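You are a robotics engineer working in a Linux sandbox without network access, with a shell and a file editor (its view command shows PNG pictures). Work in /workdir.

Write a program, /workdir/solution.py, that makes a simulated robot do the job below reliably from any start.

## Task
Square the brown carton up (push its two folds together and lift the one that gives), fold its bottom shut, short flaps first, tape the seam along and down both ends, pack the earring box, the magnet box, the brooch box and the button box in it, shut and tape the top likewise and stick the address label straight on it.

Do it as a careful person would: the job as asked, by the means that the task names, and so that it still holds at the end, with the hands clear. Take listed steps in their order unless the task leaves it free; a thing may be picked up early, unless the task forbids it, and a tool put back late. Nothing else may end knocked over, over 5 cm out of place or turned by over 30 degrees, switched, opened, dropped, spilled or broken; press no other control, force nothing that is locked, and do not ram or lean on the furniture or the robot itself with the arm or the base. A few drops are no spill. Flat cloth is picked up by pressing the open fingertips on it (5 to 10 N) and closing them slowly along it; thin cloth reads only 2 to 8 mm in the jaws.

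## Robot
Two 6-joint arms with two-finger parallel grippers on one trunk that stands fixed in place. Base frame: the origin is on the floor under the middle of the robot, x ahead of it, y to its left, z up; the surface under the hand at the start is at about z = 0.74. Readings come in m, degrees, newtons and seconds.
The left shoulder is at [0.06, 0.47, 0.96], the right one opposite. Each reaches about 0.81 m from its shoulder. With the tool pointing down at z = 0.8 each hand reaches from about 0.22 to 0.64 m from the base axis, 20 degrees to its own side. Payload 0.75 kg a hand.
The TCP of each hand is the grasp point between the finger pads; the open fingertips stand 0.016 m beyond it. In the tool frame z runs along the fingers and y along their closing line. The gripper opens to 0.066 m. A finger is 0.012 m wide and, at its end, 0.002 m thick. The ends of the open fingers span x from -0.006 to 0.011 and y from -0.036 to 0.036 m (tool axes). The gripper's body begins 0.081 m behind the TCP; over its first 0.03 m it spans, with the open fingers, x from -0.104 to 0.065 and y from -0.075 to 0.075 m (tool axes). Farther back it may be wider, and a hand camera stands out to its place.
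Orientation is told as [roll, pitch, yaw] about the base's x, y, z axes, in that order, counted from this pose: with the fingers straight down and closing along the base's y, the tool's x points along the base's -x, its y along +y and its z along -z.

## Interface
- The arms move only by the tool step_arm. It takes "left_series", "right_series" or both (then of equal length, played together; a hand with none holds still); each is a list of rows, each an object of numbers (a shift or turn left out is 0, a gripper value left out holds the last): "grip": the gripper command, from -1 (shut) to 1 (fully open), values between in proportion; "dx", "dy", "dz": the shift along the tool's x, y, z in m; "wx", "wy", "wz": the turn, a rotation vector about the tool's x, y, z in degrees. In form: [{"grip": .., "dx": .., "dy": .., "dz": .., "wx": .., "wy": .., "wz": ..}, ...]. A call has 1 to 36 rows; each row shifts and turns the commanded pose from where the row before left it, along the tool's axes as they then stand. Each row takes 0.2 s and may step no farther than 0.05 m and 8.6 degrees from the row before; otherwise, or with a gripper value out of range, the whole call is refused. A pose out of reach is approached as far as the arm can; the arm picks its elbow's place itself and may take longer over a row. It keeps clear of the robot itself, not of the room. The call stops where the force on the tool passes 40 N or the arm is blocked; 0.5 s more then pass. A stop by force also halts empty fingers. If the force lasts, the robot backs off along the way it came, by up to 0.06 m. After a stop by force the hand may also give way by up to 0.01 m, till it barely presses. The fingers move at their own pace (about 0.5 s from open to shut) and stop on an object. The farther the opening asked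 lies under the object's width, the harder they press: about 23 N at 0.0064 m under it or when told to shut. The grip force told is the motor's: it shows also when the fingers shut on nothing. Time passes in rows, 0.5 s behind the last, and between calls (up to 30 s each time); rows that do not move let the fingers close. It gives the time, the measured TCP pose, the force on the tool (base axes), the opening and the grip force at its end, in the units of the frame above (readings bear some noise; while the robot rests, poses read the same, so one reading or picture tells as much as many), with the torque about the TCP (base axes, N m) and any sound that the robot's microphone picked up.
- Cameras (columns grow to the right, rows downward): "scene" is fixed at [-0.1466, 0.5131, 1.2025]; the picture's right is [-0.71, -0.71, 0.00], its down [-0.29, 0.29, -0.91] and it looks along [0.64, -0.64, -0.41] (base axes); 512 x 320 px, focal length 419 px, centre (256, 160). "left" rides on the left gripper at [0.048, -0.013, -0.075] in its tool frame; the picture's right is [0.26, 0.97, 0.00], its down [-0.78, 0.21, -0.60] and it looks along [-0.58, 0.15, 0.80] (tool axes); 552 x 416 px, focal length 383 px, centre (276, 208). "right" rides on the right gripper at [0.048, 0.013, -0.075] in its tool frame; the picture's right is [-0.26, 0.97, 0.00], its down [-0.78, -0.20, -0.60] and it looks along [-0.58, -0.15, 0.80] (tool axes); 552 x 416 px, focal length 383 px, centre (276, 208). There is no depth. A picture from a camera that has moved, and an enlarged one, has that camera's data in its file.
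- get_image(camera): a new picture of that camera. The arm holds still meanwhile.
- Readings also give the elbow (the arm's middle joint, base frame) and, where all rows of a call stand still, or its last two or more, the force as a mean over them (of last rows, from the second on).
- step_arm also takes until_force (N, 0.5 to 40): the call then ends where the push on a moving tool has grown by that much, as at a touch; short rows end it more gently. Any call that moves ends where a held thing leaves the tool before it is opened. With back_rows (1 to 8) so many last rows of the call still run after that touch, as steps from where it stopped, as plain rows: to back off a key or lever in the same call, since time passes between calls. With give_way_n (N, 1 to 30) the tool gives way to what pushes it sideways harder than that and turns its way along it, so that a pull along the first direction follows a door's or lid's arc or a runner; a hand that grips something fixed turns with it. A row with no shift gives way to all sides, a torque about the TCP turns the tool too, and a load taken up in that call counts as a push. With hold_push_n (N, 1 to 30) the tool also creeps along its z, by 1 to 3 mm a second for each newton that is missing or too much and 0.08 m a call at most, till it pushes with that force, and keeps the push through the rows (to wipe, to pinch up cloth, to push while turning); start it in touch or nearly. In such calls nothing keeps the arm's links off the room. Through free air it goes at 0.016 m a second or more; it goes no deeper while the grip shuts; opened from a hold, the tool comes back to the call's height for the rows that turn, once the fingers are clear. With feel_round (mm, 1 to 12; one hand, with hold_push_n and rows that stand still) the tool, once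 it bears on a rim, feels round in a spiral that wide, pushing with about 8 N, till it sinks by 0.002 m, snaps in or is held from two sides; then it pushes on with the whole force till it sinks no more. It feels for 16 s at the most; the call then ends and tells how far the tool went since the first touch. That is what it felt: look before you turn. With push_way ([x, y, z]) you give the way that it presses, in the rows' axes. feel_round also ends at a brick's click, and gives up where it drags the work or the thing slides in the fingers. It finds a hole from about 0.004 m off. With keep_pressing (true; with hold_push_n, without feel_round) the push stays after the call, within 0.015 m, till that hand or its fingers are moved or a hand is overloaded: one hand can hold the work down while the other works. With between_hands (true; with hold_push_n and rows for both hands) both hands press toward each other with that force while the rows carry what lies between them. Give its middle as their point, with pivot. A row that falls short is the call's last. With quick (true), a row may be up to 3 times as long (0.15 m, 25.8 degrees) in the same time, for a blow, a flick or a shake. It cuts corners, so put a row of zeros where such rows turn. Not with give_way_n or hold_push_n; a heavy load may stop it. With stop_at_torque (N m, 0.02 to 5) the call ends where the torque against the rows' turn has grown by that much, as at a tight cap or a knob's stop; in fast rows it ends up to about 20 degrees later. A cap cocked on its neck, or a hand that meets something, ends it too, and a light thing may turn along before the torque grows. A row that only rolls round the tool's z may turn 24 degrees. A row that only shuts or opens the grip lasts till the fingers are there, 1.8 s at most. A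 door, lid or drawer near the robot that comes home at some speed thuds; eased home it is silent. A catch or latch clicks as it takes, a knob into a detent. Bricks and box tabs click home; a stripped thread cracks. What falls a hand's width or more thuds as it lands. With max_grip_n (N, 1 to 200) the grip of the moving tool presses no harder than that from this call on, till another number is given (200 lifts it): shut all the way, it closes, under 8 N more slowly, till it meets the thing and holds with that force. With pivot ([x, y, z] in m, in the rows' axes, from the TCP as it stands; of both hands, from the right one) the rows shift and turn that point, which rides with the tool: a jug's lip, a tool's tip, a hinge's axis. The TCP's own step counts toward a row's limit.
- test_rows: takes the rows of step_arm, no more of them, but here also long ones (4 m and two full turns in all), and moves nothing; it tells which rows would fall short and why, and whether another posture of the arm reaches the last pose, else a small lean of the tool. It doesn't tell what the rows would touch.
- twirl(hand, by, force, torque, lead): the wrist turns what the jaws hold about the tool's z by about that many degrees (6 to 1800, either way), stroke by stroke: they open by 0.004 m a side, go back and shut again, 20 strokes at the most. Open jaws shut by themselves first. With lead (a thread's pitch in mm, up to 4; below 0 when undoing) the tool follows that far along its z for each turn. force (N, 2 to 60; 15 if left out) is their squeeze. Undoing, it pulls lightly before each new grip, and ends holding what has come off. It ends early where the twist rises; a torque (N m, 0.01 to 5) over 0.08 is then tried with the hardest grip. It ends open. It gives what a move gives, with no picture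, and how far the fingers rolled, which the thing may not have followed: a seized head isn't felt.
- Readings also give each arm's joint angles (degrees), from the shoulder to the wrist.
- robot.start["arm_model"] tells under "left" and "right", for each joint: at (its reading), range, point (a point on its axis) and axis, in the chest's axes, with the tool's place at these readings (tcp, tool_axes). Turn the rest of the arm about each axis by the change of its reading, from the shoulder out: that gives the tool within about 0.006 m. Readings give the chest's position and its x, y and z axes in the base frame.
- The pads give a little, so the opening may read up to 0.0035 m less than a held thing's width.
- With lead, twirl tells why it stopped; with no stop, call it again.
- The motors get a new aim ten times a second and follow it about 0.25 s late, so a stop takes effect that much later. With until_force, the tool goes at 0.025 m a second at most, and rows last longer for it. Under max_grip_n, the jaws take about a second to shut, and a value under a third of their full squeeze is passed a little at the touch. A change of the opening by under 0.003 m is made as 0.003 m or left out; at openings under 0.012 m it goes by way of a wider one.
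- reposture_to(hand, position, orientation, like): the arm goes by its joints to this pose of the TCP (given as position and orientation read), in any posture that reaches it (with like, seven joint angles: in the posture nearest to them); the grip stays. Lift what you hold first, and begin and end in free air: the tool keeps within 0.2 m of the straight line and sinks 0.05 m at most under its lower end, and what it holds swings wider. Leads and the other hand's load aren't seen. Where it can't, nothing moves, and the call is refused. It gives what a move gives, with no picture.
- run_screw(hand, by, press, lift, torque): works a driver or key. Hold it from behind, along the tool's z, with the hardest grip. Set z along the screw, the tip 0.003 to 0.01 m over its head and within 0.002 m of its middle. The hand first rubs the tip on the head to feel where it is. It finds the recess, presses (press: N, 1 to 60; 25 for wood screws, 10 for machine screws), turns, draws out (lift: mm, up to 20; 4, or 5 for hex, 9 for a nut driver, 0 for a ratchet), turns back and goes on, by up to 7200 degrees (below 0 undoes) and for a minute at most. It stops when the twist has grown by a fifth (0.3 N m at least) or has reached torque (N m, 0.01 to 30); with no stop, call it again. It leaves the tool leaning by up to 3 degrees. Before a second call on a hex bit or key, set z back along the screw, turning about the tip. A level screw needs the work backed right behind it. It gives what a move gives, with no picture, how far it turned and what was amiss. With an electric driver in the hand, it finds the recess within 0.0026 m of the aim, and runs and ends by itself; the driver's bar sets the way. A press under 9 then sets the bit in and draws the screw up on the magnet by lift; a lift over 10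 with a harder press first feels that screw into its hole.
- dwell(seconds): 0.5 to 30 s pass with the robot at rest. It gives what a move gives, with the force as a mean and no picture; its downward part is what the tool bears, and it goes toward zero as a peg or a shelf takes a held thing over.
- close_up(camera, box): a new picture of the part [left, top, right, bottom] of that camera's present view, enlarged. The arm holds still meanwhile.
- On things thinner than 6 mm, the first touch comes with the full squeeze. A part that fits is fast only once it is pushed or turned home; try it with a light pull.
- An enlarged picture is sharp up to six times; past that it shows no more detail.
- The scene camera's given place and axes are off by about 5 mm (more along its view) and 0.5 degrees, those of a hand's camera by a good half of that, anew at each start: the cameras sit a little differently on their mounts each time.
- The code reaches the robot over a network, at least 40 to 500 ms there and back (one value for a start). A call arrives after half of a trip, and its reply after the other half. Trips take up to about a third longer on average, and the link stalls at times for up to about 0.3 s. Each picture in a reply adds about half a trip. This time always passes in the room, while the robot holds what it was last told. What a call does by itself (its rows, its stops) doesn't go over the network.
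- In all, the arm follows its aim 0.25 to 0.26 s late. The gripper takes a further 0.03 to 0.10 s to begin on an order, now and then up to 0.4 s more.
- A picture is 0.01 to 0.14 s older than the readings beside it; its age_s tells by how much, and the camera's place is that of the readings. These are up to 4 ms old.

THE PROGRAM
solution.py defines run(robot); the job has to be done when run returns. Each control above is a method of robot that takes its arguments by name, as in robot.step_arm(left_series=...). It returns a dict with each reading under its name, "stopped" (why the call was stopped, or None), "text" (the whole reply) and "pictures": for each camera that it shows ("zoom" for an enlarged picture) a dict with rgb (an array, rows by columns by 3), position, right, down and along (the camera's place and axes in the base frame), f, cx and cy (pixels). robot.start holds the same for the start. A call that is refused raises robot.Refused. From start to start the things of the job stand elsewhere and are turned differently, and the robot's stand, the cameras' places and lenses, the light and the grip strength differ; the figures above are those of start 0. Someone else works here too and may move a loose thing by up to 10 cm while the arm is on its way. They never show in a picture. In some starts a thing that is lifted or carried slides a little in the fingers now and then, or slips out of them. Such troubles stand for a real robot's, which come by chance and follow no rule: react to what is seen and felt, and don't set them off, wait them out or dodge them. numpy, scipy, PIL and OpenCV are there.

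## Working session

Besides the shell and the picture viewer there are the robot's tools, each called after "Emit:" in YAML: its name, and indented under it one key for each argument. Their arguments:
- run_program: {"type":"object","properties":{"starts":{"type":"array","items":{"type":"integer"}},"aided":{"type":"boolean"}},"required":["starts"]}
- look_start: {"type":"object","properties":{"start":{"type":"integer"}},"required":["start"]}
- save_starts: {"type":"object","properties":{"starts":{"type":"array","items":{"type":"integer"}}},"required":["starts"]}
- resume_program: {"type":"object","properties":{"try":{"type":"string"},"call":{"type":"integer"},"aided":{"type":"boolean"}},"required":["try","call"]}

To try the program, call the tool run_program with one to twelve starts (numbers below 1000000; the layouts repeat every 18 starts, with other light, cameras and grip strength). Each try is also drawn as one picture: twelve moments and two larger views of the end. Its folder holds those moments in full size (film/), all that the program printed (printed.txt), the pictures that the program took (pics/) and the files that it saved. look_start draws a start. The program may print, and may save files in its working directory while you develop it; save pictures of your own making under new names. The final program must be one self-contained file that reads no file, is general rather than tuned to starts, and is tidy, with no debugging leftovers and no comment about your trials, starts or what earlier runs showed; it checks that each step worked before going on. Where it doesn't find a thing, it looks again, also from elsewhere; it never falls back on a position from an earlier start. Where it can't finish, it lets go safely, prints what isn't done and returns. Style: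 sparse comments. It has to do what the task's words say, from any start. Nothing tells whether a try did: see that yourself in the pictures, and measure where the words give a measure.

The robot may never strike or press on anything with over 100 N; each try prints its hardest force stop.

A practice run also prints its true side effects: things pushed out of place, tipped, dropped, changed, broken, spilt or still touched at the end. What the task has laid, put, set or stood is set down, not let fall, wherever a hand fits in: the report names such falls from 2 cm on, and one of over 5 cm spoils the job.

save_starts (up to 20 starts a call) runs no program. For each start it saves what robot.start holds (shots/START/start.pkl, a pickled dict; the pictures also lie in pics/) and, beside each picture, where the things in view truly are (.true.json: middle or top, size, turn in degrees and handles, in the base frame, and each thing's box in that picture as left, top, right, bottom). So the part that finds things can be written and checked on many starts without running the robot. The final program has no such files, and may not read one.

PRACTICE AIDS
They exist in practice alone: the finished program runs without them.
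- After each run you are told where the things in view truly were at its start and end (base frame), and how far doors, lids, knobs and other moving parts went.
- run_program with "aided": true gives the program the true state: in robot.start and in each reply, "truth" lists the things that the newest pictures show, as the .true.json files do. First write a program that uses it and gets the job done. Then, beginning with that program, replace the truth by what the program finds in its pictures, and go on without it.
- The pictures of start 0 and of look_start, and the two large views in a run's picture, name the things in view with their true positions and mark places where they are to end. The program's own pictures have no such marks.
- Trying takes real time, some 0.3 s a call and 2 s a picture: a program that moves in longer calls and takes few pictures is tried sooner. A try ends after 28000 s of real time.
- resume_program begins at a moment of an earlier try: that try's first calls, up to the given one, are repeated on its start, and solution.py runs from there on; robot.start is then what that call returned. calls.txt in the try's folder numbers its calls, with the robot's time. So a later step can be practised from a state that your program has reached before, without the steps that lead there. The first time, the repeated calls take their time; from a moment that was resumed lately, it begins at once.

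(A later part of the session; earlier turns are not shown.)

```bash
cd /workdir; cat src/40_job.py
```

```text
# ---------------------------------------------------------------- the job

TIP = vec(0.003, 0, 0.016)


def with_point(R, point, at):
    """The tool pose with axes R that puts its own point at the given place."""
    return Pose(at - R @ point, R)


class Job(Seer):
    def __init__(self, robot):
        super().__init__(robot)
        self.steadied = self.unrolling = False
        self.stacks = {1: 0.0, -1: 0.0}

    @property
    def carton(self):
        return self.things['carton']

    def reach(self, name, way, options, what, gap=None, touch=(), instead=dict, **more):
        """Brings the hands to the start of the best way and looks again, till the thing is where it was planned for."""
        self.review()
        for attempt in range(4):
            choices = self.enter(way, options, what, gap, (name, *touch), instead(), **more)
            ways = self.unmoved(name) and way(*choices)
            if ways:
                self.move(**{h: poses[0] for h, poses in ways.items()}, rest=1)
                self.settle(*ways)
                return choices
            self.follow(name)
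        raise Trouble(f'the {name} does not stay in place')

    def along(self, ways, part, **options):
        return self.move(**{h: poses[part] for h, poses in ways.items()}, **options)

    def room_for(self, *placings, name='carton'):
        others = Solid([b for other, t in self.things.items() if other not in (name, 'table') for b in t.blocks()])
        return others.distance(np.vstack([thing.outline() for thing in placings])).min()

    # ------------------------------------------------------------ moving the carton

    @staticmethod
    def clasp(carton, arm, roll, slant, swing):
        """The fingertips bear on an end wall, so that the wrist has room for a quarter turn."""
        R = spin(0, swing - (roll + carton.roll) / 2) @ spin(1, arm.side * (slant - 90)) @ spin(2, 90 - 90 * arm.side) @ DOWN
        return [carton.middle @ with_point(R, TIP * [-1, 1, 1], vec(-arm.side * (Carton.END + out), 0, -0.022 * (roll == -180)))
                for out in (0.025, -0.007)]

    @staticmethod
    def cage(carton, arm, diagonal, lean, azimuth, flip):
        """The open fingers have an upright edge of the carton between them."""
        out = vec(-arm.side, diagonal * arm.side, 0)
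        toward = spin(2, heading(out) + azimuth * diagonal) @ Y
        R = turn(lean * toward) @ spin(2, heading(out) + flip) @ DOWN
        tips = np.array([[(x, y, 0.016) for x in (-0.004, 0.01)] for y in (-0.033, 0.033)]) @ R.T
        inmost = (tips * out).min(1).max(0)
        on = carton.lid @ Pose(out * (vec(Carton.END, Carton.SIDE, 0) - inmost) - Z * (0.018 + tips[..., 2].max()), R)
        hand = np.delete(arm.hand(0.066), [17, 18, 21, 22], 0)
        if (Solid(carton.blocks()).distance(on @ hand[:, :3]) - hand[:, 3] * np.where(np.arange(len(hand)) < 17, 1.2, 0.5)).min() > 0:
            return [on + carton.lid.R @ out * 0.022, on]

    def carry_plan(self, get_carton, places, roll):
        """Way and options for both hands to roll the carton by a quarter turn, or to slide it."""
        rolling = roll != get_carton().roll

        @cache
        def route(carton, place):
            stops = [carton.resting(*s) for s in np.linspace((*carton.middle.p[:2], carton.yaw, carton.roll), (*place, roll), 9)]
            poses = [s.middle + 0.015 * rolling * Z for s in stops] + [stops[-1].middle - 0.003 * rolling * Z]
            return [pose @ stops[0].middle.inv for pose in poses] if self.room_for(*stops[1:]) > min(0.01, self.room_for(carton)) else None

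        @cache
        def holds(carton, grip):
            return [(self.clasp if rolling else self.cage)(carton, arm, *grip) for arm in self.arms.values()]

        def way(place, grip):
            moves, both = route(get_carton(), place), holds(get_carton(), grip)
            if moves and all(both):
                return {hand: [off, on] + [move @ on for move in moves] + [moves[-1] @ off] for hand, (off, on) in zip(HANDS, both)}

        grips = ([(abs(swing) / 150 + (slant - 10) / 60, (roll, slant, swing)) for slant in (10, 16) for swing in (0, -15, 15)]
                 if rolling else [(abs(grip[1] - 32) / 200 + abs(grip[2] - 30) / 200, grip)
                                  for grip in product((1, -1), (20, 32, 44, 56), (15, 30, 40), (0, 180))])
        return way, [(cost + more, tuple(place), grip) for cost, *place in places for more, grip in grips]

    def carry(self, places, roll):
        way, options = self.carry_plan(lambda: self.carton, places, roll)
        place, grip = self.reach('carton', way, options, 'move the carton', 0.066, instead=lambda: {'carton': None})
        ways, before = way(place, grip), self.carton
        self.along(ways, np.s_[1:2], step=0.008, rest=1)
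        self.along(ways, np.s_[2:-1], step=0.014, twist=4, rest=2)
        self.along(ways, np.s_[-1:], step=0.008, rest=1)
        self.things['carton'] = before.resting(*place, roll)
        self.observe('carton', [before.resting(*place, before.roll)])

    def can_carry(self, carton, places, roll, least):
        return self.choose(*self.carry_plan(lambda: carton, places, roll), 0.066, ['carton'], {'carton': None}, enough=0, least=least)

    def bring(self, roll, places, near=0.015):
        """Carries the carton till it stands at one of the places (cost, x, y, yaw), rolled as asked."""
        for attempt in range(7):
            carton = self.carton
            if carton.roll == roll and any(norm(carton.middle.p[:2] - (x, y)) < near and abs(carton.yaw - yaw) < 350 * near
                                           for cost, x, y, yaw in places if cost < 0.1 + attempt):
                return
            square_on = abs(carton.yaw + 90) < 30 or carton.roll == 90
            to = carton.roll + int(np.clip(roll - carton.roll, -90, 90)) * square_on
            if self.can_carry(carton, places, to, 0.15 * (attempt < 2 and carton.roll == 90)):
                self.carry(places, to)
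            elif carton.roll % 180 == 0:
                self.carry([(cost + abs(y - carton.middle.p[1]), x, y, yaw) for y in (-0.08, -0.03) for cost, x, y, yaw in self.bench(y)], carton.roll)
            else:
                self.draw_near(places, to)
        raise Trouble('the carton cannot be brought into place')

    def draw_near(self, places, roll):
        """One hand drags the lying carton to where both can take it."""
        carton = self.carton
        shifts = sorted(np.array(list(product(np.arange(-0.1, 0.07, 0.02), np.arange(-0.09, 0.16, 0.03), [0]))), key=norm)
        for least, shift in product((0.4, 0.1), shifts):
            there = carton.at(carton.pose + shift)
            if (norm(shift) > 0.01 and there.middle.p[0] > self.edge + 0.08 and self.drag_way(0, shift)
                    and self.can_carry(there, places[:1] + places[9:10], roll, least)):
                return self.drag(shift)
        raise Trouble('there is no room to take the carton')

    def bench(self, y=-0.03):
        return [(abs(dx) * 5 + abs(dy) * 3 + abs(turned) / 100, self.depth + dx, y + dy, turned - 88)
                for dx, dy, turned in product((0, -0.02, 0.02), (0, -0.025, 0.025), (0, 10))]

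    # ------------------------------------------------------------ flaps

    def short_flaps(self, most):
        def tip(arm, side, aside, angle, off):
            lid, a, lean = self.carton.lid, np.radians(angle), np.interp(angle, (90, 135, 170), (30, 15, -3))
            R = spin(1, -arm.side * lean) @ spin(0, 15 * side) @ spin(2, 90 * side) @ DOWN
            u = 0.1065 - 0.04 * np.sin(a) + off * np.cos(a)
            return lid @ with_point(R, TIP, vec(-arm.side * u, side * aside, 0.04 * np.cos(a) + off * np.sin(a) - 0.0045))

        def way(side, aside):
            first = min(self.carton.upper[1::2].min() - 10, 60)
            steps = [(first, 0.02)] + [(a, 0.004) for a in np.linspace(first, most, 14)] + [(a, 0.008) for a in np.linspace(most, 60, 8)]
            return {h: [tip(arm, side, aside, *step) for step in steps] for h, arm in self.arms.items()}

        options = [(abs(aside - 0.025) * 10, side, aside) for side in (1, -1) for aside in (0.025, 0.015)]
        ways = way(*self.reach('carton', way, options, 'fold the short flaps', 0.0,
                               instead=lambda: {'carton': self.carton.folded(1, most)}))
        self.along(ways, np.s_[1:15], step=0.012, rest=1)
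        self.call('dwell', seconds=4)
        self.along(ways, np.s_[15:], step=0.015, rest=1)
        self.things['carton'] = self.carton.folded(1, most - 70)
        self.observe('carton', angles=self.carton.upper_index[1::2])

    def long_flaps(self, to):
        """Folds both long flaps to that angle, below 0 outward; spread ones are raised by their edges, between open jaws."""
        face, gap = np.sign(to), 0.04 * (0 < to < 90)

        def tips(arm, side, lean, apart):
            first, R = self.carton.long_flap(side * arm.side), spin(1, -arm.side * lean) @ spin(2, 90 - 90 * arm.side) @ DOWN
            steps = [(first, 0.018)] + [(a, 0.004) for a in np.linspace(first, to, 10)] + [(to, -0.006)]
            for angle, off in steps + [(a, 0.01) for a in np.linspace(to, to - face * 50, 4)]:
                sin, cos, off = np.sin(np.radians(angle)), np.cos(np.radians(angle)), face * off
                if gap:
                    v, z = 0.0785 - gap / 2 - sin * (0.076 if sin < 0 else 0.058) + off, 0.056 * cos
                else:
                    v, z = 0.0765 - 0.06 * sin + (off + face * 0.006) * cos, 0.06 * cos + off * sin
                yield self.carton.lid @ with_point(R, vec(0.009, 0, 0.016), vec(-arm.side * apart, side * arm.side * v, z))

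        def way(*choices):
            ways = {hand: list(tips(arm, *choices)) for hand, arm in self.arms.items()}
            return {hand: [poses[0] + 0.03 * Z] + poses + [poses[-1] + 0.03 * Z] for hand, poses in ways.items()}

        options = [(abs(lean - 42) / 60 + (apart - 0.04) * 10, side, lean, apart)
                   for side, lean, apart in product((1, -1), (42, 34, 50), (0.04, 0.055))]
        ways = way(*self.reach('carton', way, options, 'fold the long flaps', gap,
                               instead=lambda: {'carton': self.carton.folded(0, to)}))
        self.along(ways, np.s_[1:13], step=0.01, rest=1)
        self.call('dwell', seconds=4)
        self.along(ways, np.s_[13:], step=0.012, rest=1)
        self.things['carton'] = self.carton.folded(0, to - face * 40)
        self.observe('carton', angles=self.carton.upper_index[::2])

    def shut(self, places):
        for most in (160, 166, 172):
            if self.carton.upper[1::2].min() < 82:
                if self.carton.upper[::2].max() > 15:
                    self.long_flaps(-60)
                self.bring(self.carton.roll, places, near=0.03)
                self.short_flaps(most)
            if self.carton.upper[1::2].min() > 82:
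                if self.carton.upper[::2].min() < -12:
                    self.long_flaps(35)
                self.long_flaps(90)
                if self.carton.upper[::2].min() > 30:
                    return
        raise Trouble('the flaps do not fold')

    # ------------------------------------------------------------ boxes

    def box_way(self, name, hand):
        def way(turned, askew, tilt, sway, off):
            box = self.things[name]
            pose = (box.pose @ Pose(0 * Z, spin(2, turned)) @ Pose((off, 0, max(box.size[2] - 0.008, 0.022)), spin(2, askew))
                    @ Pose(0 * Z, spin(0, sway) @ spin(1, -tilt) @ DOWN))
            return {hand: [pose - 0.04 * pose.R[:, 2] + 0.02 * Z, pose, pose + 0.04 * Z]}
        return way

    def box_grips(self, name, packing=False):
        length = self.things[name].size[0]
        ways = product(range(0, 360, 90 if length < 0.055 else 180), *(((0,), (22, 26), (0,), (0,)) if packing else
                       ((0, 15, -15), (22, 10, 0, 35, -15, 46, -30, -42), (0, 13, -13), (0, length / 2 - 0.017, 0.017 - length / 2))))
        return [(abs(tilt - 22) / 300 + abs(sway) / 60 + abs(askew) / 60 + 0.12 * bool(off), turned, askew, tilt, sway, off)
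                for turned, askew, tilt, sway, off in ways]

    def can_take(self, name, hand, packing=False, instead=None, least=0.1):
        return self.choose(self.box_way(name, hand), self.box_grips(name, packing), 0.066, [name, 'table', 'beyond'], instead, enough=0, least=least)

    def take_box(self, name, hand, packing=False):
        way = self.box_way(name, hand)
        for attempt in range(4):
            grip = self.reach(name, way, self.box_grips(name, packing), f'pick the {name} up', 0.066, ['table', 'beyond'])
            (_, on, above), box = way(*grip)[hand], self.things[name]
            self.move(**{hand: on}, step=0.012, rest=1)
            if abs(self.grip(hand, 0, rest=4, max_grip_n=14) - box.size[1]) < 0.006:
                self.hold(hand, name, box.at(box.pose.about(on.p, grip[1] * Z)))
                self.move(**{hand: above}, step=0.015, rest=1)
                if self.holds(hand):
                    return
            self.let_go(hand, 0.066)
            self.move(**{hand: above}, step=0.015, rest=1)
            self.observe(name)
        raise Trouble(f'the {name} cannot be picked up')

    def holds(self, hand):
        return self.arms[hand].gap > 0.012

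    def let_go(self, hand, gap):
        arm = self.arms[hand]
        if arm.load:
            self.things[arm.load[0]] = self.known(arm.load[0])
        arm.load, arm.held, arm.weight = None, np.zeros((0, 4)), 0.0
        self.grip(hand, gap, rest=2)

    def box_grip(self, hand):
        """The tool in the frame of the box it holds, that frame turned so that x runs across the jaws."""
        grip = self.arms[hand].load[1].pose.inv
        return Pose(0 * Z, spin(2, -90 * round((heading(grip.R[:, 1]) - 90) / 90))) @ grip

    def set_down(self, hand, places, instead=None):
        """Sets the held box down at one of the places (cost, x, y), with room for fingers at it and its neighbours."""
        self.check_grip(self.arms[hand].load[0])
        name, box = self.arms[hand].load
        others = [t for other, t in {**self.things, **(instead or {})}.items() if other not in ('table', 'beyond')]
        solid = Solid([b for t in others for b in t.blocks()]
                      + [Block(t.pose, (-0.014, -0.047, 0), (0.014, 0.047, 0.02)) for t in others if isinstance(t, Box)])
        outline, grip = box.at(Pose(0 * Z)).blocks()[0].points(0.015), self.box_grip(hand)

        def way(x, y, yaw):
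            place = flat(x, y, yaw)
            points = place @ outline
            if points[:, 0].min() > self.edge and points[:, 1].max() < 0.355 and solid.distance(points).min() > 0.008:
                return {hand: [place @ grip + Z * up for up in (0.05, -0.002)]}

        options = [(cost + 0.03 * (yaw % 90 > 0), x, y, yaw) for cost, x, y in places for yaw in range(0, 360, 30)]
        above, on = way(*self.enter(way, options, f'put the {name} aside', None, ['table', 'beyond'], instead, enough=0.3))[hand]
        self.settle(hand)
        self.move(**{hand: on}, step=0.01, rest=2)
        self.let_go(hand, 0.066)
        self.move(**{hand: above}, step=0.015, rest=1)
        self.observe(name)

    def put_by(self, hand):
        """The right hand puts its box within the left one's reach, the left hand out of the carton's way."""
        if hand == 'right':
            self.set_down(hand, [(np.hypot(x - 0.34, y - 0.02) * 3, x, y)
                                 for x, y in product(np.arange(0.29, 0.48, 0.02), np.arange(-0.08, 0.12, 0.02))])
        else:
            self.set_down(hand, [((0.33 - y) * 3 + abs(x - self.edge) * 0.3, x, y)
                                 for x, y in product(self.edge + np.arange(0.027, 0.3, 0.015), np.arange(0.2, 0.331, 0.016))],
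                          {'later': self.open_carton()})

    def park(self, name):
        for hand in ('right', 'left')[bool(self.can_take(name, 'left') or not self.can_take(name, 'right')):]:
            self.take_box(name, hand)
            self.put_by(hand)

    def pack(self, name):
        """Sets the box on the lower of two stacks, which stand in the middle to leave the short flaps room."""
        if not self.can_take(name, 'left', packing=True):
            self.park(name)
        self.take_box(name, 'left', packing=True)
        length, width, height = self.left.load[1].size
        side, under = min(self.stacks.items(), key=lambda stack: stack[1])

        def way():
            floor = self.carton.lid - Z * (2 * Carton.LID - Carton.BOARD - under)
            place = floor @ Pose(Y * side * (Carton.WIDE / 2 - length / 2 - 0.003), spin(2, side * 90))
            inward = floor.R[:, 1] * -side
            return {'left': [place @ self.box_grip('left') + inward * a + Z * up for a, up in
                             ((0.012, 0.16 - under), (0.012, 0.1 - under), (0.006, 0.07 - under), (0, 0.03), (0, -0.002))]}

        self.reach('carton', way, [(0,)], f'pack the {name}', touch=[*BOXES, 'table'])
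        self.check_grip(name)
        self.enter(way, [(0,)], f'pack the {name}', touch=[*BOXES, 'carton', 'table'])
        poses = way()['left']
        self.move(left=poses[1:], step=0.01, rest=2)
        self.let_go('left', width + 0.008)
        self.move(left=[poses[-1] + 0.03 * Z] + poses[-3::-1], step=0.015, rest=1)
        if self.find_box(name):
            self.stacks[side] += height

    def find_box(self, name):
        """Strikes the box off if it is in the carton, and tells so; else finds it outside."""
        if self.carton.roll == -180 and self.contains(name):
            return bool(self.things.pop(name))
        self.observe(name)
```

```bash
cd /workdir; cat src/42_square.py src/45_tape.py
```

```text
    # ------------------------------------------------------------ squaring up

    def feel_table(self, hand, pose):
        """How far above the pose the fingers stand when they touch the table."""
        return -self.press(hand, pose, -4 * Z, pose.p)

    def scoop_way(self, carton, u, lean, level=(0, 0)):
        """The left fingers pin the rim of the undermost flap while a right finger lifts the fold that gives."""
        ground = carton.ground
        R = spin(0, 25) @ spin(1, -lean) @ DOWN
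        pin = [ground @ with_point(R, vec(0.003 + 0.008 * np.sign(lean), -0.002, 0.016), vec(u, v, z + level[0]))
               for v, z in ((-0.131, 0.035), (-0.132, 0), (-0.131, 0.0065), (-0.117, 0.0065), (-0.116, -0.002))]

        def finger(u, z, tilt=42):
            return ground @ with_point(spin(2, 90) @ spin(0, tilt) @ spin(2, 0) @ DOWN, TIP - 0.034 * Y, vec(u, -0.02, z + level[1]))

        arc = [finger(0.106 + 0.142 * np.cos(np.radians(a)), 0.003 + 0.142 * np.sin(np.radians(a)), 42 + 0.3 * a) for a in range(0, 46, 5)]
        return {'left': pin, 'right': [finger(0.275, 0.035), finger(0.275, 0.0008), finger(0.272, 0.003)] + arc + arc[-2:2:-1] + [finger(0.285, 0.04)]}

    def push_way(self, carton, azimuth, lean, level=(0, 0)):
        """The left fingers back one fold; the right ones push the other toward it and on past square."""
        ground = carton.ground
        R = spin(2, azimuth) @ spin(1, -lean) @ DOWN
        back = [ground @ with_point(R, TIP + 0.006 * X, vec(u, -0.025, z + level[0])) for u, z in ((-0.125, 0.04), (-0.12, 0.005), (-0.113, -0.001))]

        def fold(angle):
            return vec(0.107 + 0.152 * np.cos(np.radians(angle)), -0.025, 0.006 + level[1] + 0.15 * np.sin(np.radians(angle)))

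        def finger(side, at):
            return ground @ with_point(spin(2, 90) @ spin(0, 28) @ DOWN, TIP + side * 0.0225 * Y, at)

        outer = lambda a, ahead=0.006: finger(-1, fold(a) - ahead * unit(fold(a) - fold(0) + 0.364 * X) - (0.006, 0, 0.015))
        inner = lambda a, deep: finger(1, fold(a) + (max(a - 95, 0) * 0.0005 - 0.046, 0, -deep))
        first = max(carton.shear, 12)
        over = [inner(a, 0) for a in np.linspace(91, 135, 12)] + [inner(a, 0.002) for a in np.linspace(135, 80, 8)] + [inner(80, -0.045)]
        if first > 80:
            return {'right': [inner(first, -0.045), inner(first, 0.002)] + over}
        return {'left': back, 'right': [outer(first, -0.03) + 0.03 * Z, outer(first, -0.02)] + [outer(a) for a in np.linspace(first, 86, 14)] + over}

    SCOOPS = [(abs(u + 0.01) * 5 + lean / 200, u, lean) for u in (-0.01, -0.04, 0.02) for lean in (0, 20, 35, 44)]
    PUSHES = [(abs(azimuth) / 100 + (46 - lean) / 30, azimuth, lean) for azimuth in (0, 15, -15, 30) for lean in (46, 42)]

    def squarable(self, carton, spare):
        sheared = [carton.sheared(angle) for angle in (2, 135)]
        return (self.room_for(*sheared) > 0.003 + spare
                and all(self.choose(lambda *choices: way(carton, *choices), options, gap, ['carton', 'table'], {'carton': carton}, enough=0, least=0.05 + 35 * spare)
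                        for way, options, gap in ((self.scoop_way, self.SCOOPS, {'left': 0, 'right': 0.066}),
                                                  (self.push_way, self.PUSHES, {'left': 0, 'right': 0.045}))))

    def drag_way(self, start, shift, pivot=0.0, angle=0.0, lean=0.0):
        """The right fingertips drag the flat carton, as it would lie shifted by start; the left ones hold the point it turns about."""
        carton = self.carton
        ground, slope = carton.ground + start, np.sin(np.radians(carton.shear))
        stops = [ground.about(ground @ (pivot * X), Z * angle * s) + shift * s for s in np.linspace(0, 1, 7)]
        if self.room_for(*map(carton.laid, stops[::2])) < min(0.006, self.room_for(carton) - 0.001):
            return None
        tips = [stop @ with_point(spin(2, 90) @ DOWN, TIP, vec(0.19 * (slope < 0.9), 0, 0.007 + 0.15 * slope)) for stop in stops]
        ways = {'right': [tips[0] + 0.04 * Z] + tips}
        if angle:
            pin = with_point(spin(2, -90) @ spin(1, -lean) @ DOWN, TIP + 0.006 * X, ground @ vec(pivot, 0, 0.007 + (pivot + 0.105) * slope))
            ways['left'] = [pin + 0.04 * Z, pin]
        return ways

    def drag(self, *move):
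        self.reach('carton', lambda: self.drag_way(0, *move), [(0,)], 'slide the carton', {'left': 0, 'right': 0.066}, ['table'])
        ways, force = self.drag_way(0, *move), 7 if self.carton.shear < 60 else 5
        beyond = {hand: self.press(hand, poses[1], -force * Z, poses[1].p) for hand, poses in ways.items()}
        tips = ways['right'][1:]
        push = force * (0.4 * unit(tips[-1].p - tips[-2].p + 1e-9) - Z)
        self.move(right=[self.right.bearing(tip - beyond['right'] * Z, push) for tip in tips[1:]], step=0.01, twist=3, rest=2)
        self.things['carton'] = self.carton.laid(tips[-1] @ tips[0].inv @ self.carton.ground)
        self.lift_off(*ways)
        self.observe('carton')

    def lay_out(self):
        """Brings the flat carton to where both hands have room to square it up."""
        goal = None
        for attempt in range(12):
            carton = self.carton
            here = np.r_[carton.ground.p[:2], carton.yaw]
            there = goal is not None and norm((goal - here) * (1, 1, 0.003)) < 0.012
            if self.squarable(carton, 0 if there or attempt > 5 else 0.005):
                return
            if goal is None or not self.squarable(carton.laid(flat(*goal)), 0.002):
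                places = sorted(np.array(list(product(np.arange(0.4, 0.48, 0.0075), np.arange(-0.21, 0, 0.02), range(-113, -75, 4)))),
                                key=lambda place: norm((place - here) * (1, 1, 0.002)) + 0.06 * (abs(place[2] - here[2]) > 3))
                goal = next((place for spare in (0.01, 0.006, 0.002) for place in places if self.squarable(carton.laid(flat(*place)), spare)), None)
            if goal is None:
                break
            angle = goal[2] - here[2]
            options = [(0.6 * (1 - share) + np.hypot(dx, dy) * 3 + 0.2 * bool(dx or dy), vec(dx, dy, 0), 0, pivot, angle * share, lean)
                       for dx, dy, share, pivot, lean in product((0, -0.025, 0.025, -0.05, 0.05), (0, 0.04, 0.08), (1, 0.6, 0.3), (0.02, -0.07), (30, 46))]
            chosen = abs(angle) > 2 and self.choose(self.drag_way, options, 0.0, ['carton', 'table'], enough=0.4, least=0.05)
            if not chosen:
                self.drag(np.r_[(goal - here)[:2], 0])
            elif chosen[0][0].any():
                self.drag(chosen[0][0])
            else:
                self.drag(*chosen[0][1:])
        raise Trouble('there is no room to square the carton up')

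    def lift_fold(self, level):
        self.lay_out()
        way = lambda *choices: self.scoop_way(self.carton, *choices, level)
        choices = self.reach('carton', way, self.SCOOPS, 'lift a fold', {'left': 0, 'right': 0.066}, ['table'])
        for k, hand in enumerate(HANDS):
            level[k] += self.feel_table(hand, way(*choices)[hand][1])
        pin, scoop = way(*choices).values()
        self.move(left=pin[2] + 0.006 * Z, right=scoop[2] + 0.006 * Z)
        self.move(left=pin[2], right=scoop[2], rest=1)
        self.settle(*HANDS, within=0.001)
        self.move(left=pin[3], step=0.005, rest=1)
        self.press('left', pin[3] - 0.003 * Z, -9 * Z, pin[3] @ TIP)
        self.move(right=scoop[3], step=0.005, rest=1)
        self.move(right=scoop[4:], step=0.012, rest=1)
        self.move(left=[pin[2] + 0.008 * Z, pin[0]], rest=1)
        self.things['carton'] = self.carton.sheared(15)

    def push_folds(self, level):
        way = lambda *choices: self.push_way(self.carton, *choices, level)
        ways = way(*self.reach('carton', way, self.PUSHES, 'push the folds together', {'left': 0, 'right': 0.045}, ['table'],
                               lambda: {'carton': self.carton.sheared(min(self.carton.shear, 12))}))
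        back, push = ways.get('left'), ways['right']
        self.move(left=back and back[1:], right=[push[1]] * 2, step=0.01, rest=1)
        self.move(right=push[2:-20], step=0.015, rest=1)
        # Past square, only the friction under a firm downward push keeps the carton from sliding.
        tip = TIP + 0.0225 * Y
        beyond = self.press('right', push[-21], -14 * Z, push[-21] @ tip)
        self.things['carton'] = self.carton.sheared(91)
        if back:
            self.move(left=[back[1] + 0.01 * Z, back[0] - 0.12 * self.carton.pose.R[:, 0] + 0.02 * Z])
        self.move(right=[self.right.bearing(pose - beyond * Z, -force * Z, pose @ tip)
                         for pose, force in zip(push[-20:-9], np.interp(range(11), (4, 10), (14, 6)))], step=0.006, rest=1)
        self.call('dwell', seconds=5)
        self.move(right=push[-9:], step=0.015, rest=1)
        self.things['carton'] = self.carton.sheared(88)

    def square(self):
        level = [0.0, 0.0]
        for attempt in range(9):
            if abs(self.carton.shear - 90) < 3 + attempt:
                return
            (self.lift_fold if self.carton.shear < 8 else self.push_folds)(level)
            self.observe('carton')
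        raise Trouble('the carton does not square up')

    # ------------------------------------------------------------ tape

    def press(self, hand, pose, force, at, most=0.018):
        """Pushes at a point with that force, wherever the surface proves to be; gives its distance beyond the point."""
        arm, way, beyond = self.arms[hand], unit(force), 0.0
        for attempt in range(3):
            self.move(**{hand: arm.bearing(pose + beyond * way, force, at)}, step=0.008, rest=1)
            found = (arm.now @ pose.inv @ at - at) @ way
            if abs(min(found, most) - beyond) < 0.002:
                break
            beyond = np.clip(found, -0.012, most)
        return beyond

    def lift_off(self, *hands, height=0.04):
        self.move(**{hand: self.arms[hand].now + height * Z for hand in hands}, step=0.015, rest=1)

    def take_gun(self):
        arm = self.right

        def way(askew, tilt):
            pose = self.things['gun'].pose @ Pose((-0.05, -0.017, -0.005), spin(2, askew) @ spin(1, -tilt) @ spin(2, 180) @ DOWN)
            return {'right': [pose + 0.07 * Z, pose]}

        options = [(abs(askew) / 40 + (48 - tilt) / 40, askew, tilt) for askew in range(-12, 13, 3) for tilt in (48, 42)]
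        for attempt in range(4):
            above, on = way(*self.reach('gun', way, options, 'pick the tape gun up', 0.055, ['table'], lambda: {'gun': None}))['right']
            self.move(right=on, step=0.01, rest=1)
            if abs(self.grip('right', 0, rest=4, max_grip_n=200) - 0.022) < 0.005:
                self.hold('right', 'gun', self.things['gun'].at(arm.now @ GUN_GRIP.inv))
                arm.weight, arm.centre_of_mass = 4.5, GUN_GRIP.inv @ vec(0.03, 0, 0)
                self.move(right=on + 0.1 * Z, step=0.008, rest=2)
                if self.holds('right'):
                    return
            self.let_go('right', 0.055)
            self.lift_off('right', height=0.07)
            self.observe('gun')
        raise Trouble('the tape gun cannot be picked up')

    def return_gun(self):
        self.sight_gun()

        def way(dx, dy, askew):
            place = flat(*self.gun_home.p[:2] + (dx, dy), heading(self.gun_home.R[:, 0]) + askew, self.gun_home.p[2])
            hanging = place @ self.right.load[1].pose.inv
            if self.room_for(Thing(place, GUN), name='gun') > 0.005:
                return {'right': [hanging + 0.08 * Z, hanging + 0.02 * Z, hanging.about(hanging.p, place.R[:, 1] * 9)]}

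        options = [(abs(a) / 60 + np.hypot(dx, dy) * 15, dx, dy, a)
                   for dx, dy, a in product((0, -0.02, 0.02), (0, -0.02, 0.02), range(-15, 16, 5))]
        poses = way(*self.enter(way, options, 'put the tape gun back', touch=['table']))['right']
        self.settle('right')
        self.move(right=poses[1:], step=0.006, rest=2)
        self.let_go('right', 0.055)
        self.things['gun'].pose = flat(*self.things['gun'].pose.p[:2], self.things['gun'].yaw, self.gun_home.p[2])
        self.lift_off('right', height=0.08)
        self.observe('gun')

    def stow_gun(self):
        for attempt in range(3):
            if not self.right.load:
                shift, angle = self.things['gun'].pose.apart(self.gun_home)
                if shift < 0.04 and angle < 24:
                    return
                self.take_gun()
            self.return_gun()
        raise Trouble('the tape gun does not come to lie where it was')

    def gun_way(self, *legs):
        """The right tool's poses, when the gun stands pitched over the seam with its roller at these places of the lid's frame."""
        return [self.carton.lid @ with_point(spin(1, pitch) @ spin(0, 90), ROLLER, vec(u, *(v or [0]), z)) @ self.right.load[1].pose.inv
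                for leg in legs for u, z, pitch, *v in leg]

    def sight_gun(self):
        """Measures how the gun has come to lie in the fingers, holding it upright over the carton."""
        options = [(abs(pitch - 80) / 100 + z, u, z, pitch) for u, z, pitch in product((0.13, 0.05), (0.09, 0.12), (80, 60))]
        self.enter(lambda *stop: {'right': self.gun_way([stop])}, options, 'hold the gun up')
        self.observe('gun')

    def roll(self, leg, force, give=0.0):
        """Rolls along with a force in the lid's frame, under which the gun gives that much in the fingers."""
        lid, poses = self.carton.lid, self.gun_way(leg)
        points, force = [lid @ vec(u, 0, z) for u, z, _ in leg], lid.R @ force
        give += max(self.press('right', poses[0] + give * unit(force), force, points[0], 0.003), -0.002)
        for pose, at in zip(poses, points):
            self.move(right=self.right.bearing(pose + give * unit(force), force, at), step=0.008, twist=4)
            print('     ', np.round(lid.inv @ at * 1000), np.round(lid.inv @ self.known('gun').pose @ ROLLER * 1000), round(give * 1000), self.right.gap, self.right.force)
            if norm(self.known('gun').pose @ ROLLER - at) > 0.03 or not 0.018 < self.right.gap < 0.026:
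                raise Trouble('the tape gun is caught or lost')

    def steady(self, way, options, gap, force, gun_poses):
        """The left hand bears down on the carton, clear of the gun; way gives its axes, its point and the place for that."""
        def poses(*choices):
            R, point, at = way(*choices)
            on = self.carton.lid @ with_point(R, point, at)
            return {'left': [on + Z * (0.035 if at[1] else 0.08), on]}

        beside = self.right.track([self.right.goal] + gun_poses, self.right.q)[::2]
        choices = self.enter(poses, options, 'hold the carton', gap, ['carton'], {'carton': self.carton.folded(0, 90)}, beside)
        self.settle('left')
        self.steadied = True
        self.press('left', poses(*choices)['left'][1], -force * Z, self.carton.lid @ way(*choices)[2])
        self.things['carton'] = self.carton.folded(0, 90)

    def hold_seam(self, gun_poses):
        options = [(abs(u + 0.06) * 10 + abs(lean - 42) / 50, u, lean) for u in (-0.06, -0.07) for lean in (42, 35, 50)]
        self.steady(lambda u, lean: (spin(1, -lean) @ DOWN, TIP + 0.006 * X, u * X), options, 0.066, 16, gun_poses)

    def hold_edge(self, gun_poses):
        """A fingertip would dig into the board, so the back of a finger lies on the upper edge."""
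        def way(u, azimuth, lean, side):
            R = spin(2, azimuth) @ spin(1, -lean) @ DOWN @ spin(2, 90 * side)
            return R, vec(0.003, -0.015 * side, -0.016), vec(u, Carton.SIDE - 0.003, 0)

        options = [(abs(u) * 3 + (lean - 72) / 50 + (azimuth + 90) / 200, u, azimuth, lean, side)
                   for u, azimuth, lean, side in product((-0.02, 0, 0.03), (-45, -55, -65, -75), (72, 77), (1, -1))]
        self.steady(way, options, 0.0, 18, gun_poses)

    def release(self):
        if self.steadied:
            self.steadied = False
            self.lift_off('left')

    def tear_off(self, poses):
        for pose in poses:
            self.move(right=pose, step=0.008, twist=4)
            if 'snap' in self.reading['text']:
                break
        self.unrolling = False
        self.release()
        self.lift_off('right')

    def tape(self):
        """Up the far end, along the seam and down the near end; the roller goes round the edges in the air."""
        end, top = Carton.END + ROLLER_RADIUS, ROLLER_RADIUS
        start = [(end + 0.02, -0.042, 85)]
        up = [(end, z, 85) for z in (-0.042, -0.022, -0.003)]
        over = [(end, 0.026, 85), (0.086, 0.024, 82)]
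        first = [(u, top, 81) for u in (0.086, 0.07, 0.05, 0.03)]
        second = [(0.03 - 0.03 * k, top, 81 - 9 * k) for k in range(5)]
        last = [(-0.09, top, 45), (-0.104, top, 40)]
        around = [(0.005 - end, top + 0.003, 39), (-end - 0.009, 0.01, 38), (-end - 0.006, -0.01, 38)]
        down = [(-end, z, 38) for z in (-0.012, -0.03, -0.045, -0.06, -0.076)]
        away = [(-0.133 - 0.005 * k, 0.011 * k - 0.07, min(40 + 3 * k, 60), -0.009 * k) for k in range(11)]
        self.sight_gun()
        self.reach('carton', lambda: {'right': self.gun_way(start, up, over, first, second, around, down, away)}, [(0,)],
                   'tape the seam', None, ['table'], lambda: {'carton': self.carton.folded(0, 90)})
        self.hold_seam(self.gun_way(up, over, first))
        self.unrolling = True
        self.roll(up, -6 * X, 0.007)
        self.move(right=self.gun_way(over), step=0.008)
        self.roll(first, -11 * Z)
        self.release()
        self.withdraw('left')
        self.roll(second, -10 * Z, 0.002)
        self.hold_edge(self.gun_way(last, around, down, away))
        self.roll(last, -7 * Z, 0.002)
        self.move(right=self.gun_way(around), step=0.005)
        self.roll(down, 6 * X, 0.008)
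        self.tear_off(self.gun_way(away))

    def tape_on(self, face, steps):
        """Whether tape, which is redder than the board, lies across the middle line of a face at all these steps along it."""
        grid = face @ np.array([[(step, v, 0) for v in (-0.01, 0.01, -0.055, 0.055)] for step in steps])
        patch = Thing(face @ Pose((np.mean(steps), 0, 0.005)), [((-np.ptp(steps) / 2, -0.06, 0), (np.ptp(steps) / 2, 0.06, 0))])
        patch.face = face.R[:, 2]
        found, views, cameras = np.zeros(len(steps), bool), [], (*HANDS, 'scene')
        for attempt in range(4):
            for view in self.glance(patch, 0.03, cameras):
                pixels, tones = view.project(grid), chroma(view)
                red = view.sample(tones[..., 0] - tones[..., 1], pixels)
                shown = view.shows(grid) & (view.sample(view.tints['brown'], pixels) > 0.3)
                board = np.where(shown[:, 2:], red[:, 2:], -9).max(1)
                found |= shown[:, :2].all(1) & (board > -9) & (red[:, :2].min(1) - board > 0.13)
                print('      tape', view.name, np.round(red[:, :2].min(1) - board, 2), shown.sum(1))
                views.append(view)
            if found.all() or attempt == 3:
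                return found.all()
            cameras = self.look_at(patch, views)

    def is_taped(self):
        lid = self.carton.lid
        return self.tape_on(lid, np.linspace(-0.09, 0.09, 13)) and all(
            self.tape_on(lid @ Pose(end * Carton.END * X, spin(1, 90 * end)), end * vec(0.015, 0.027, 0.04)) for end in (-1, 1))

    def station(self):
        return [(abs(dx) * 15 + abs(dy) * 15, max(0.4, self.edge + 0.115) + dx, dy - 0.135, -42) for dx, dy in product((0, -0.015), (0, -0.015))]

    def seal(self):
        roll = self.carton.roll
        done = self.carton.upper[::2].min() > 65 and self.is_taped()
        if not done:
            self.bring(roll, self.station())
            self.take_gun()
            self.tape()
        self.things['carton'] = self.carton.folded(0, 90).folded(1, 90)
        self.carton.taped |= {roll}
        try:
            self.withdraw('left')
            self.observe('carton')
            self.stow_gun()
            done = done or self.is_taped()
        finally:
            self.carton.taped -= {roll} if not done else set()
        if not done:
            raise Trouble('the tape does not cover the seam')
```

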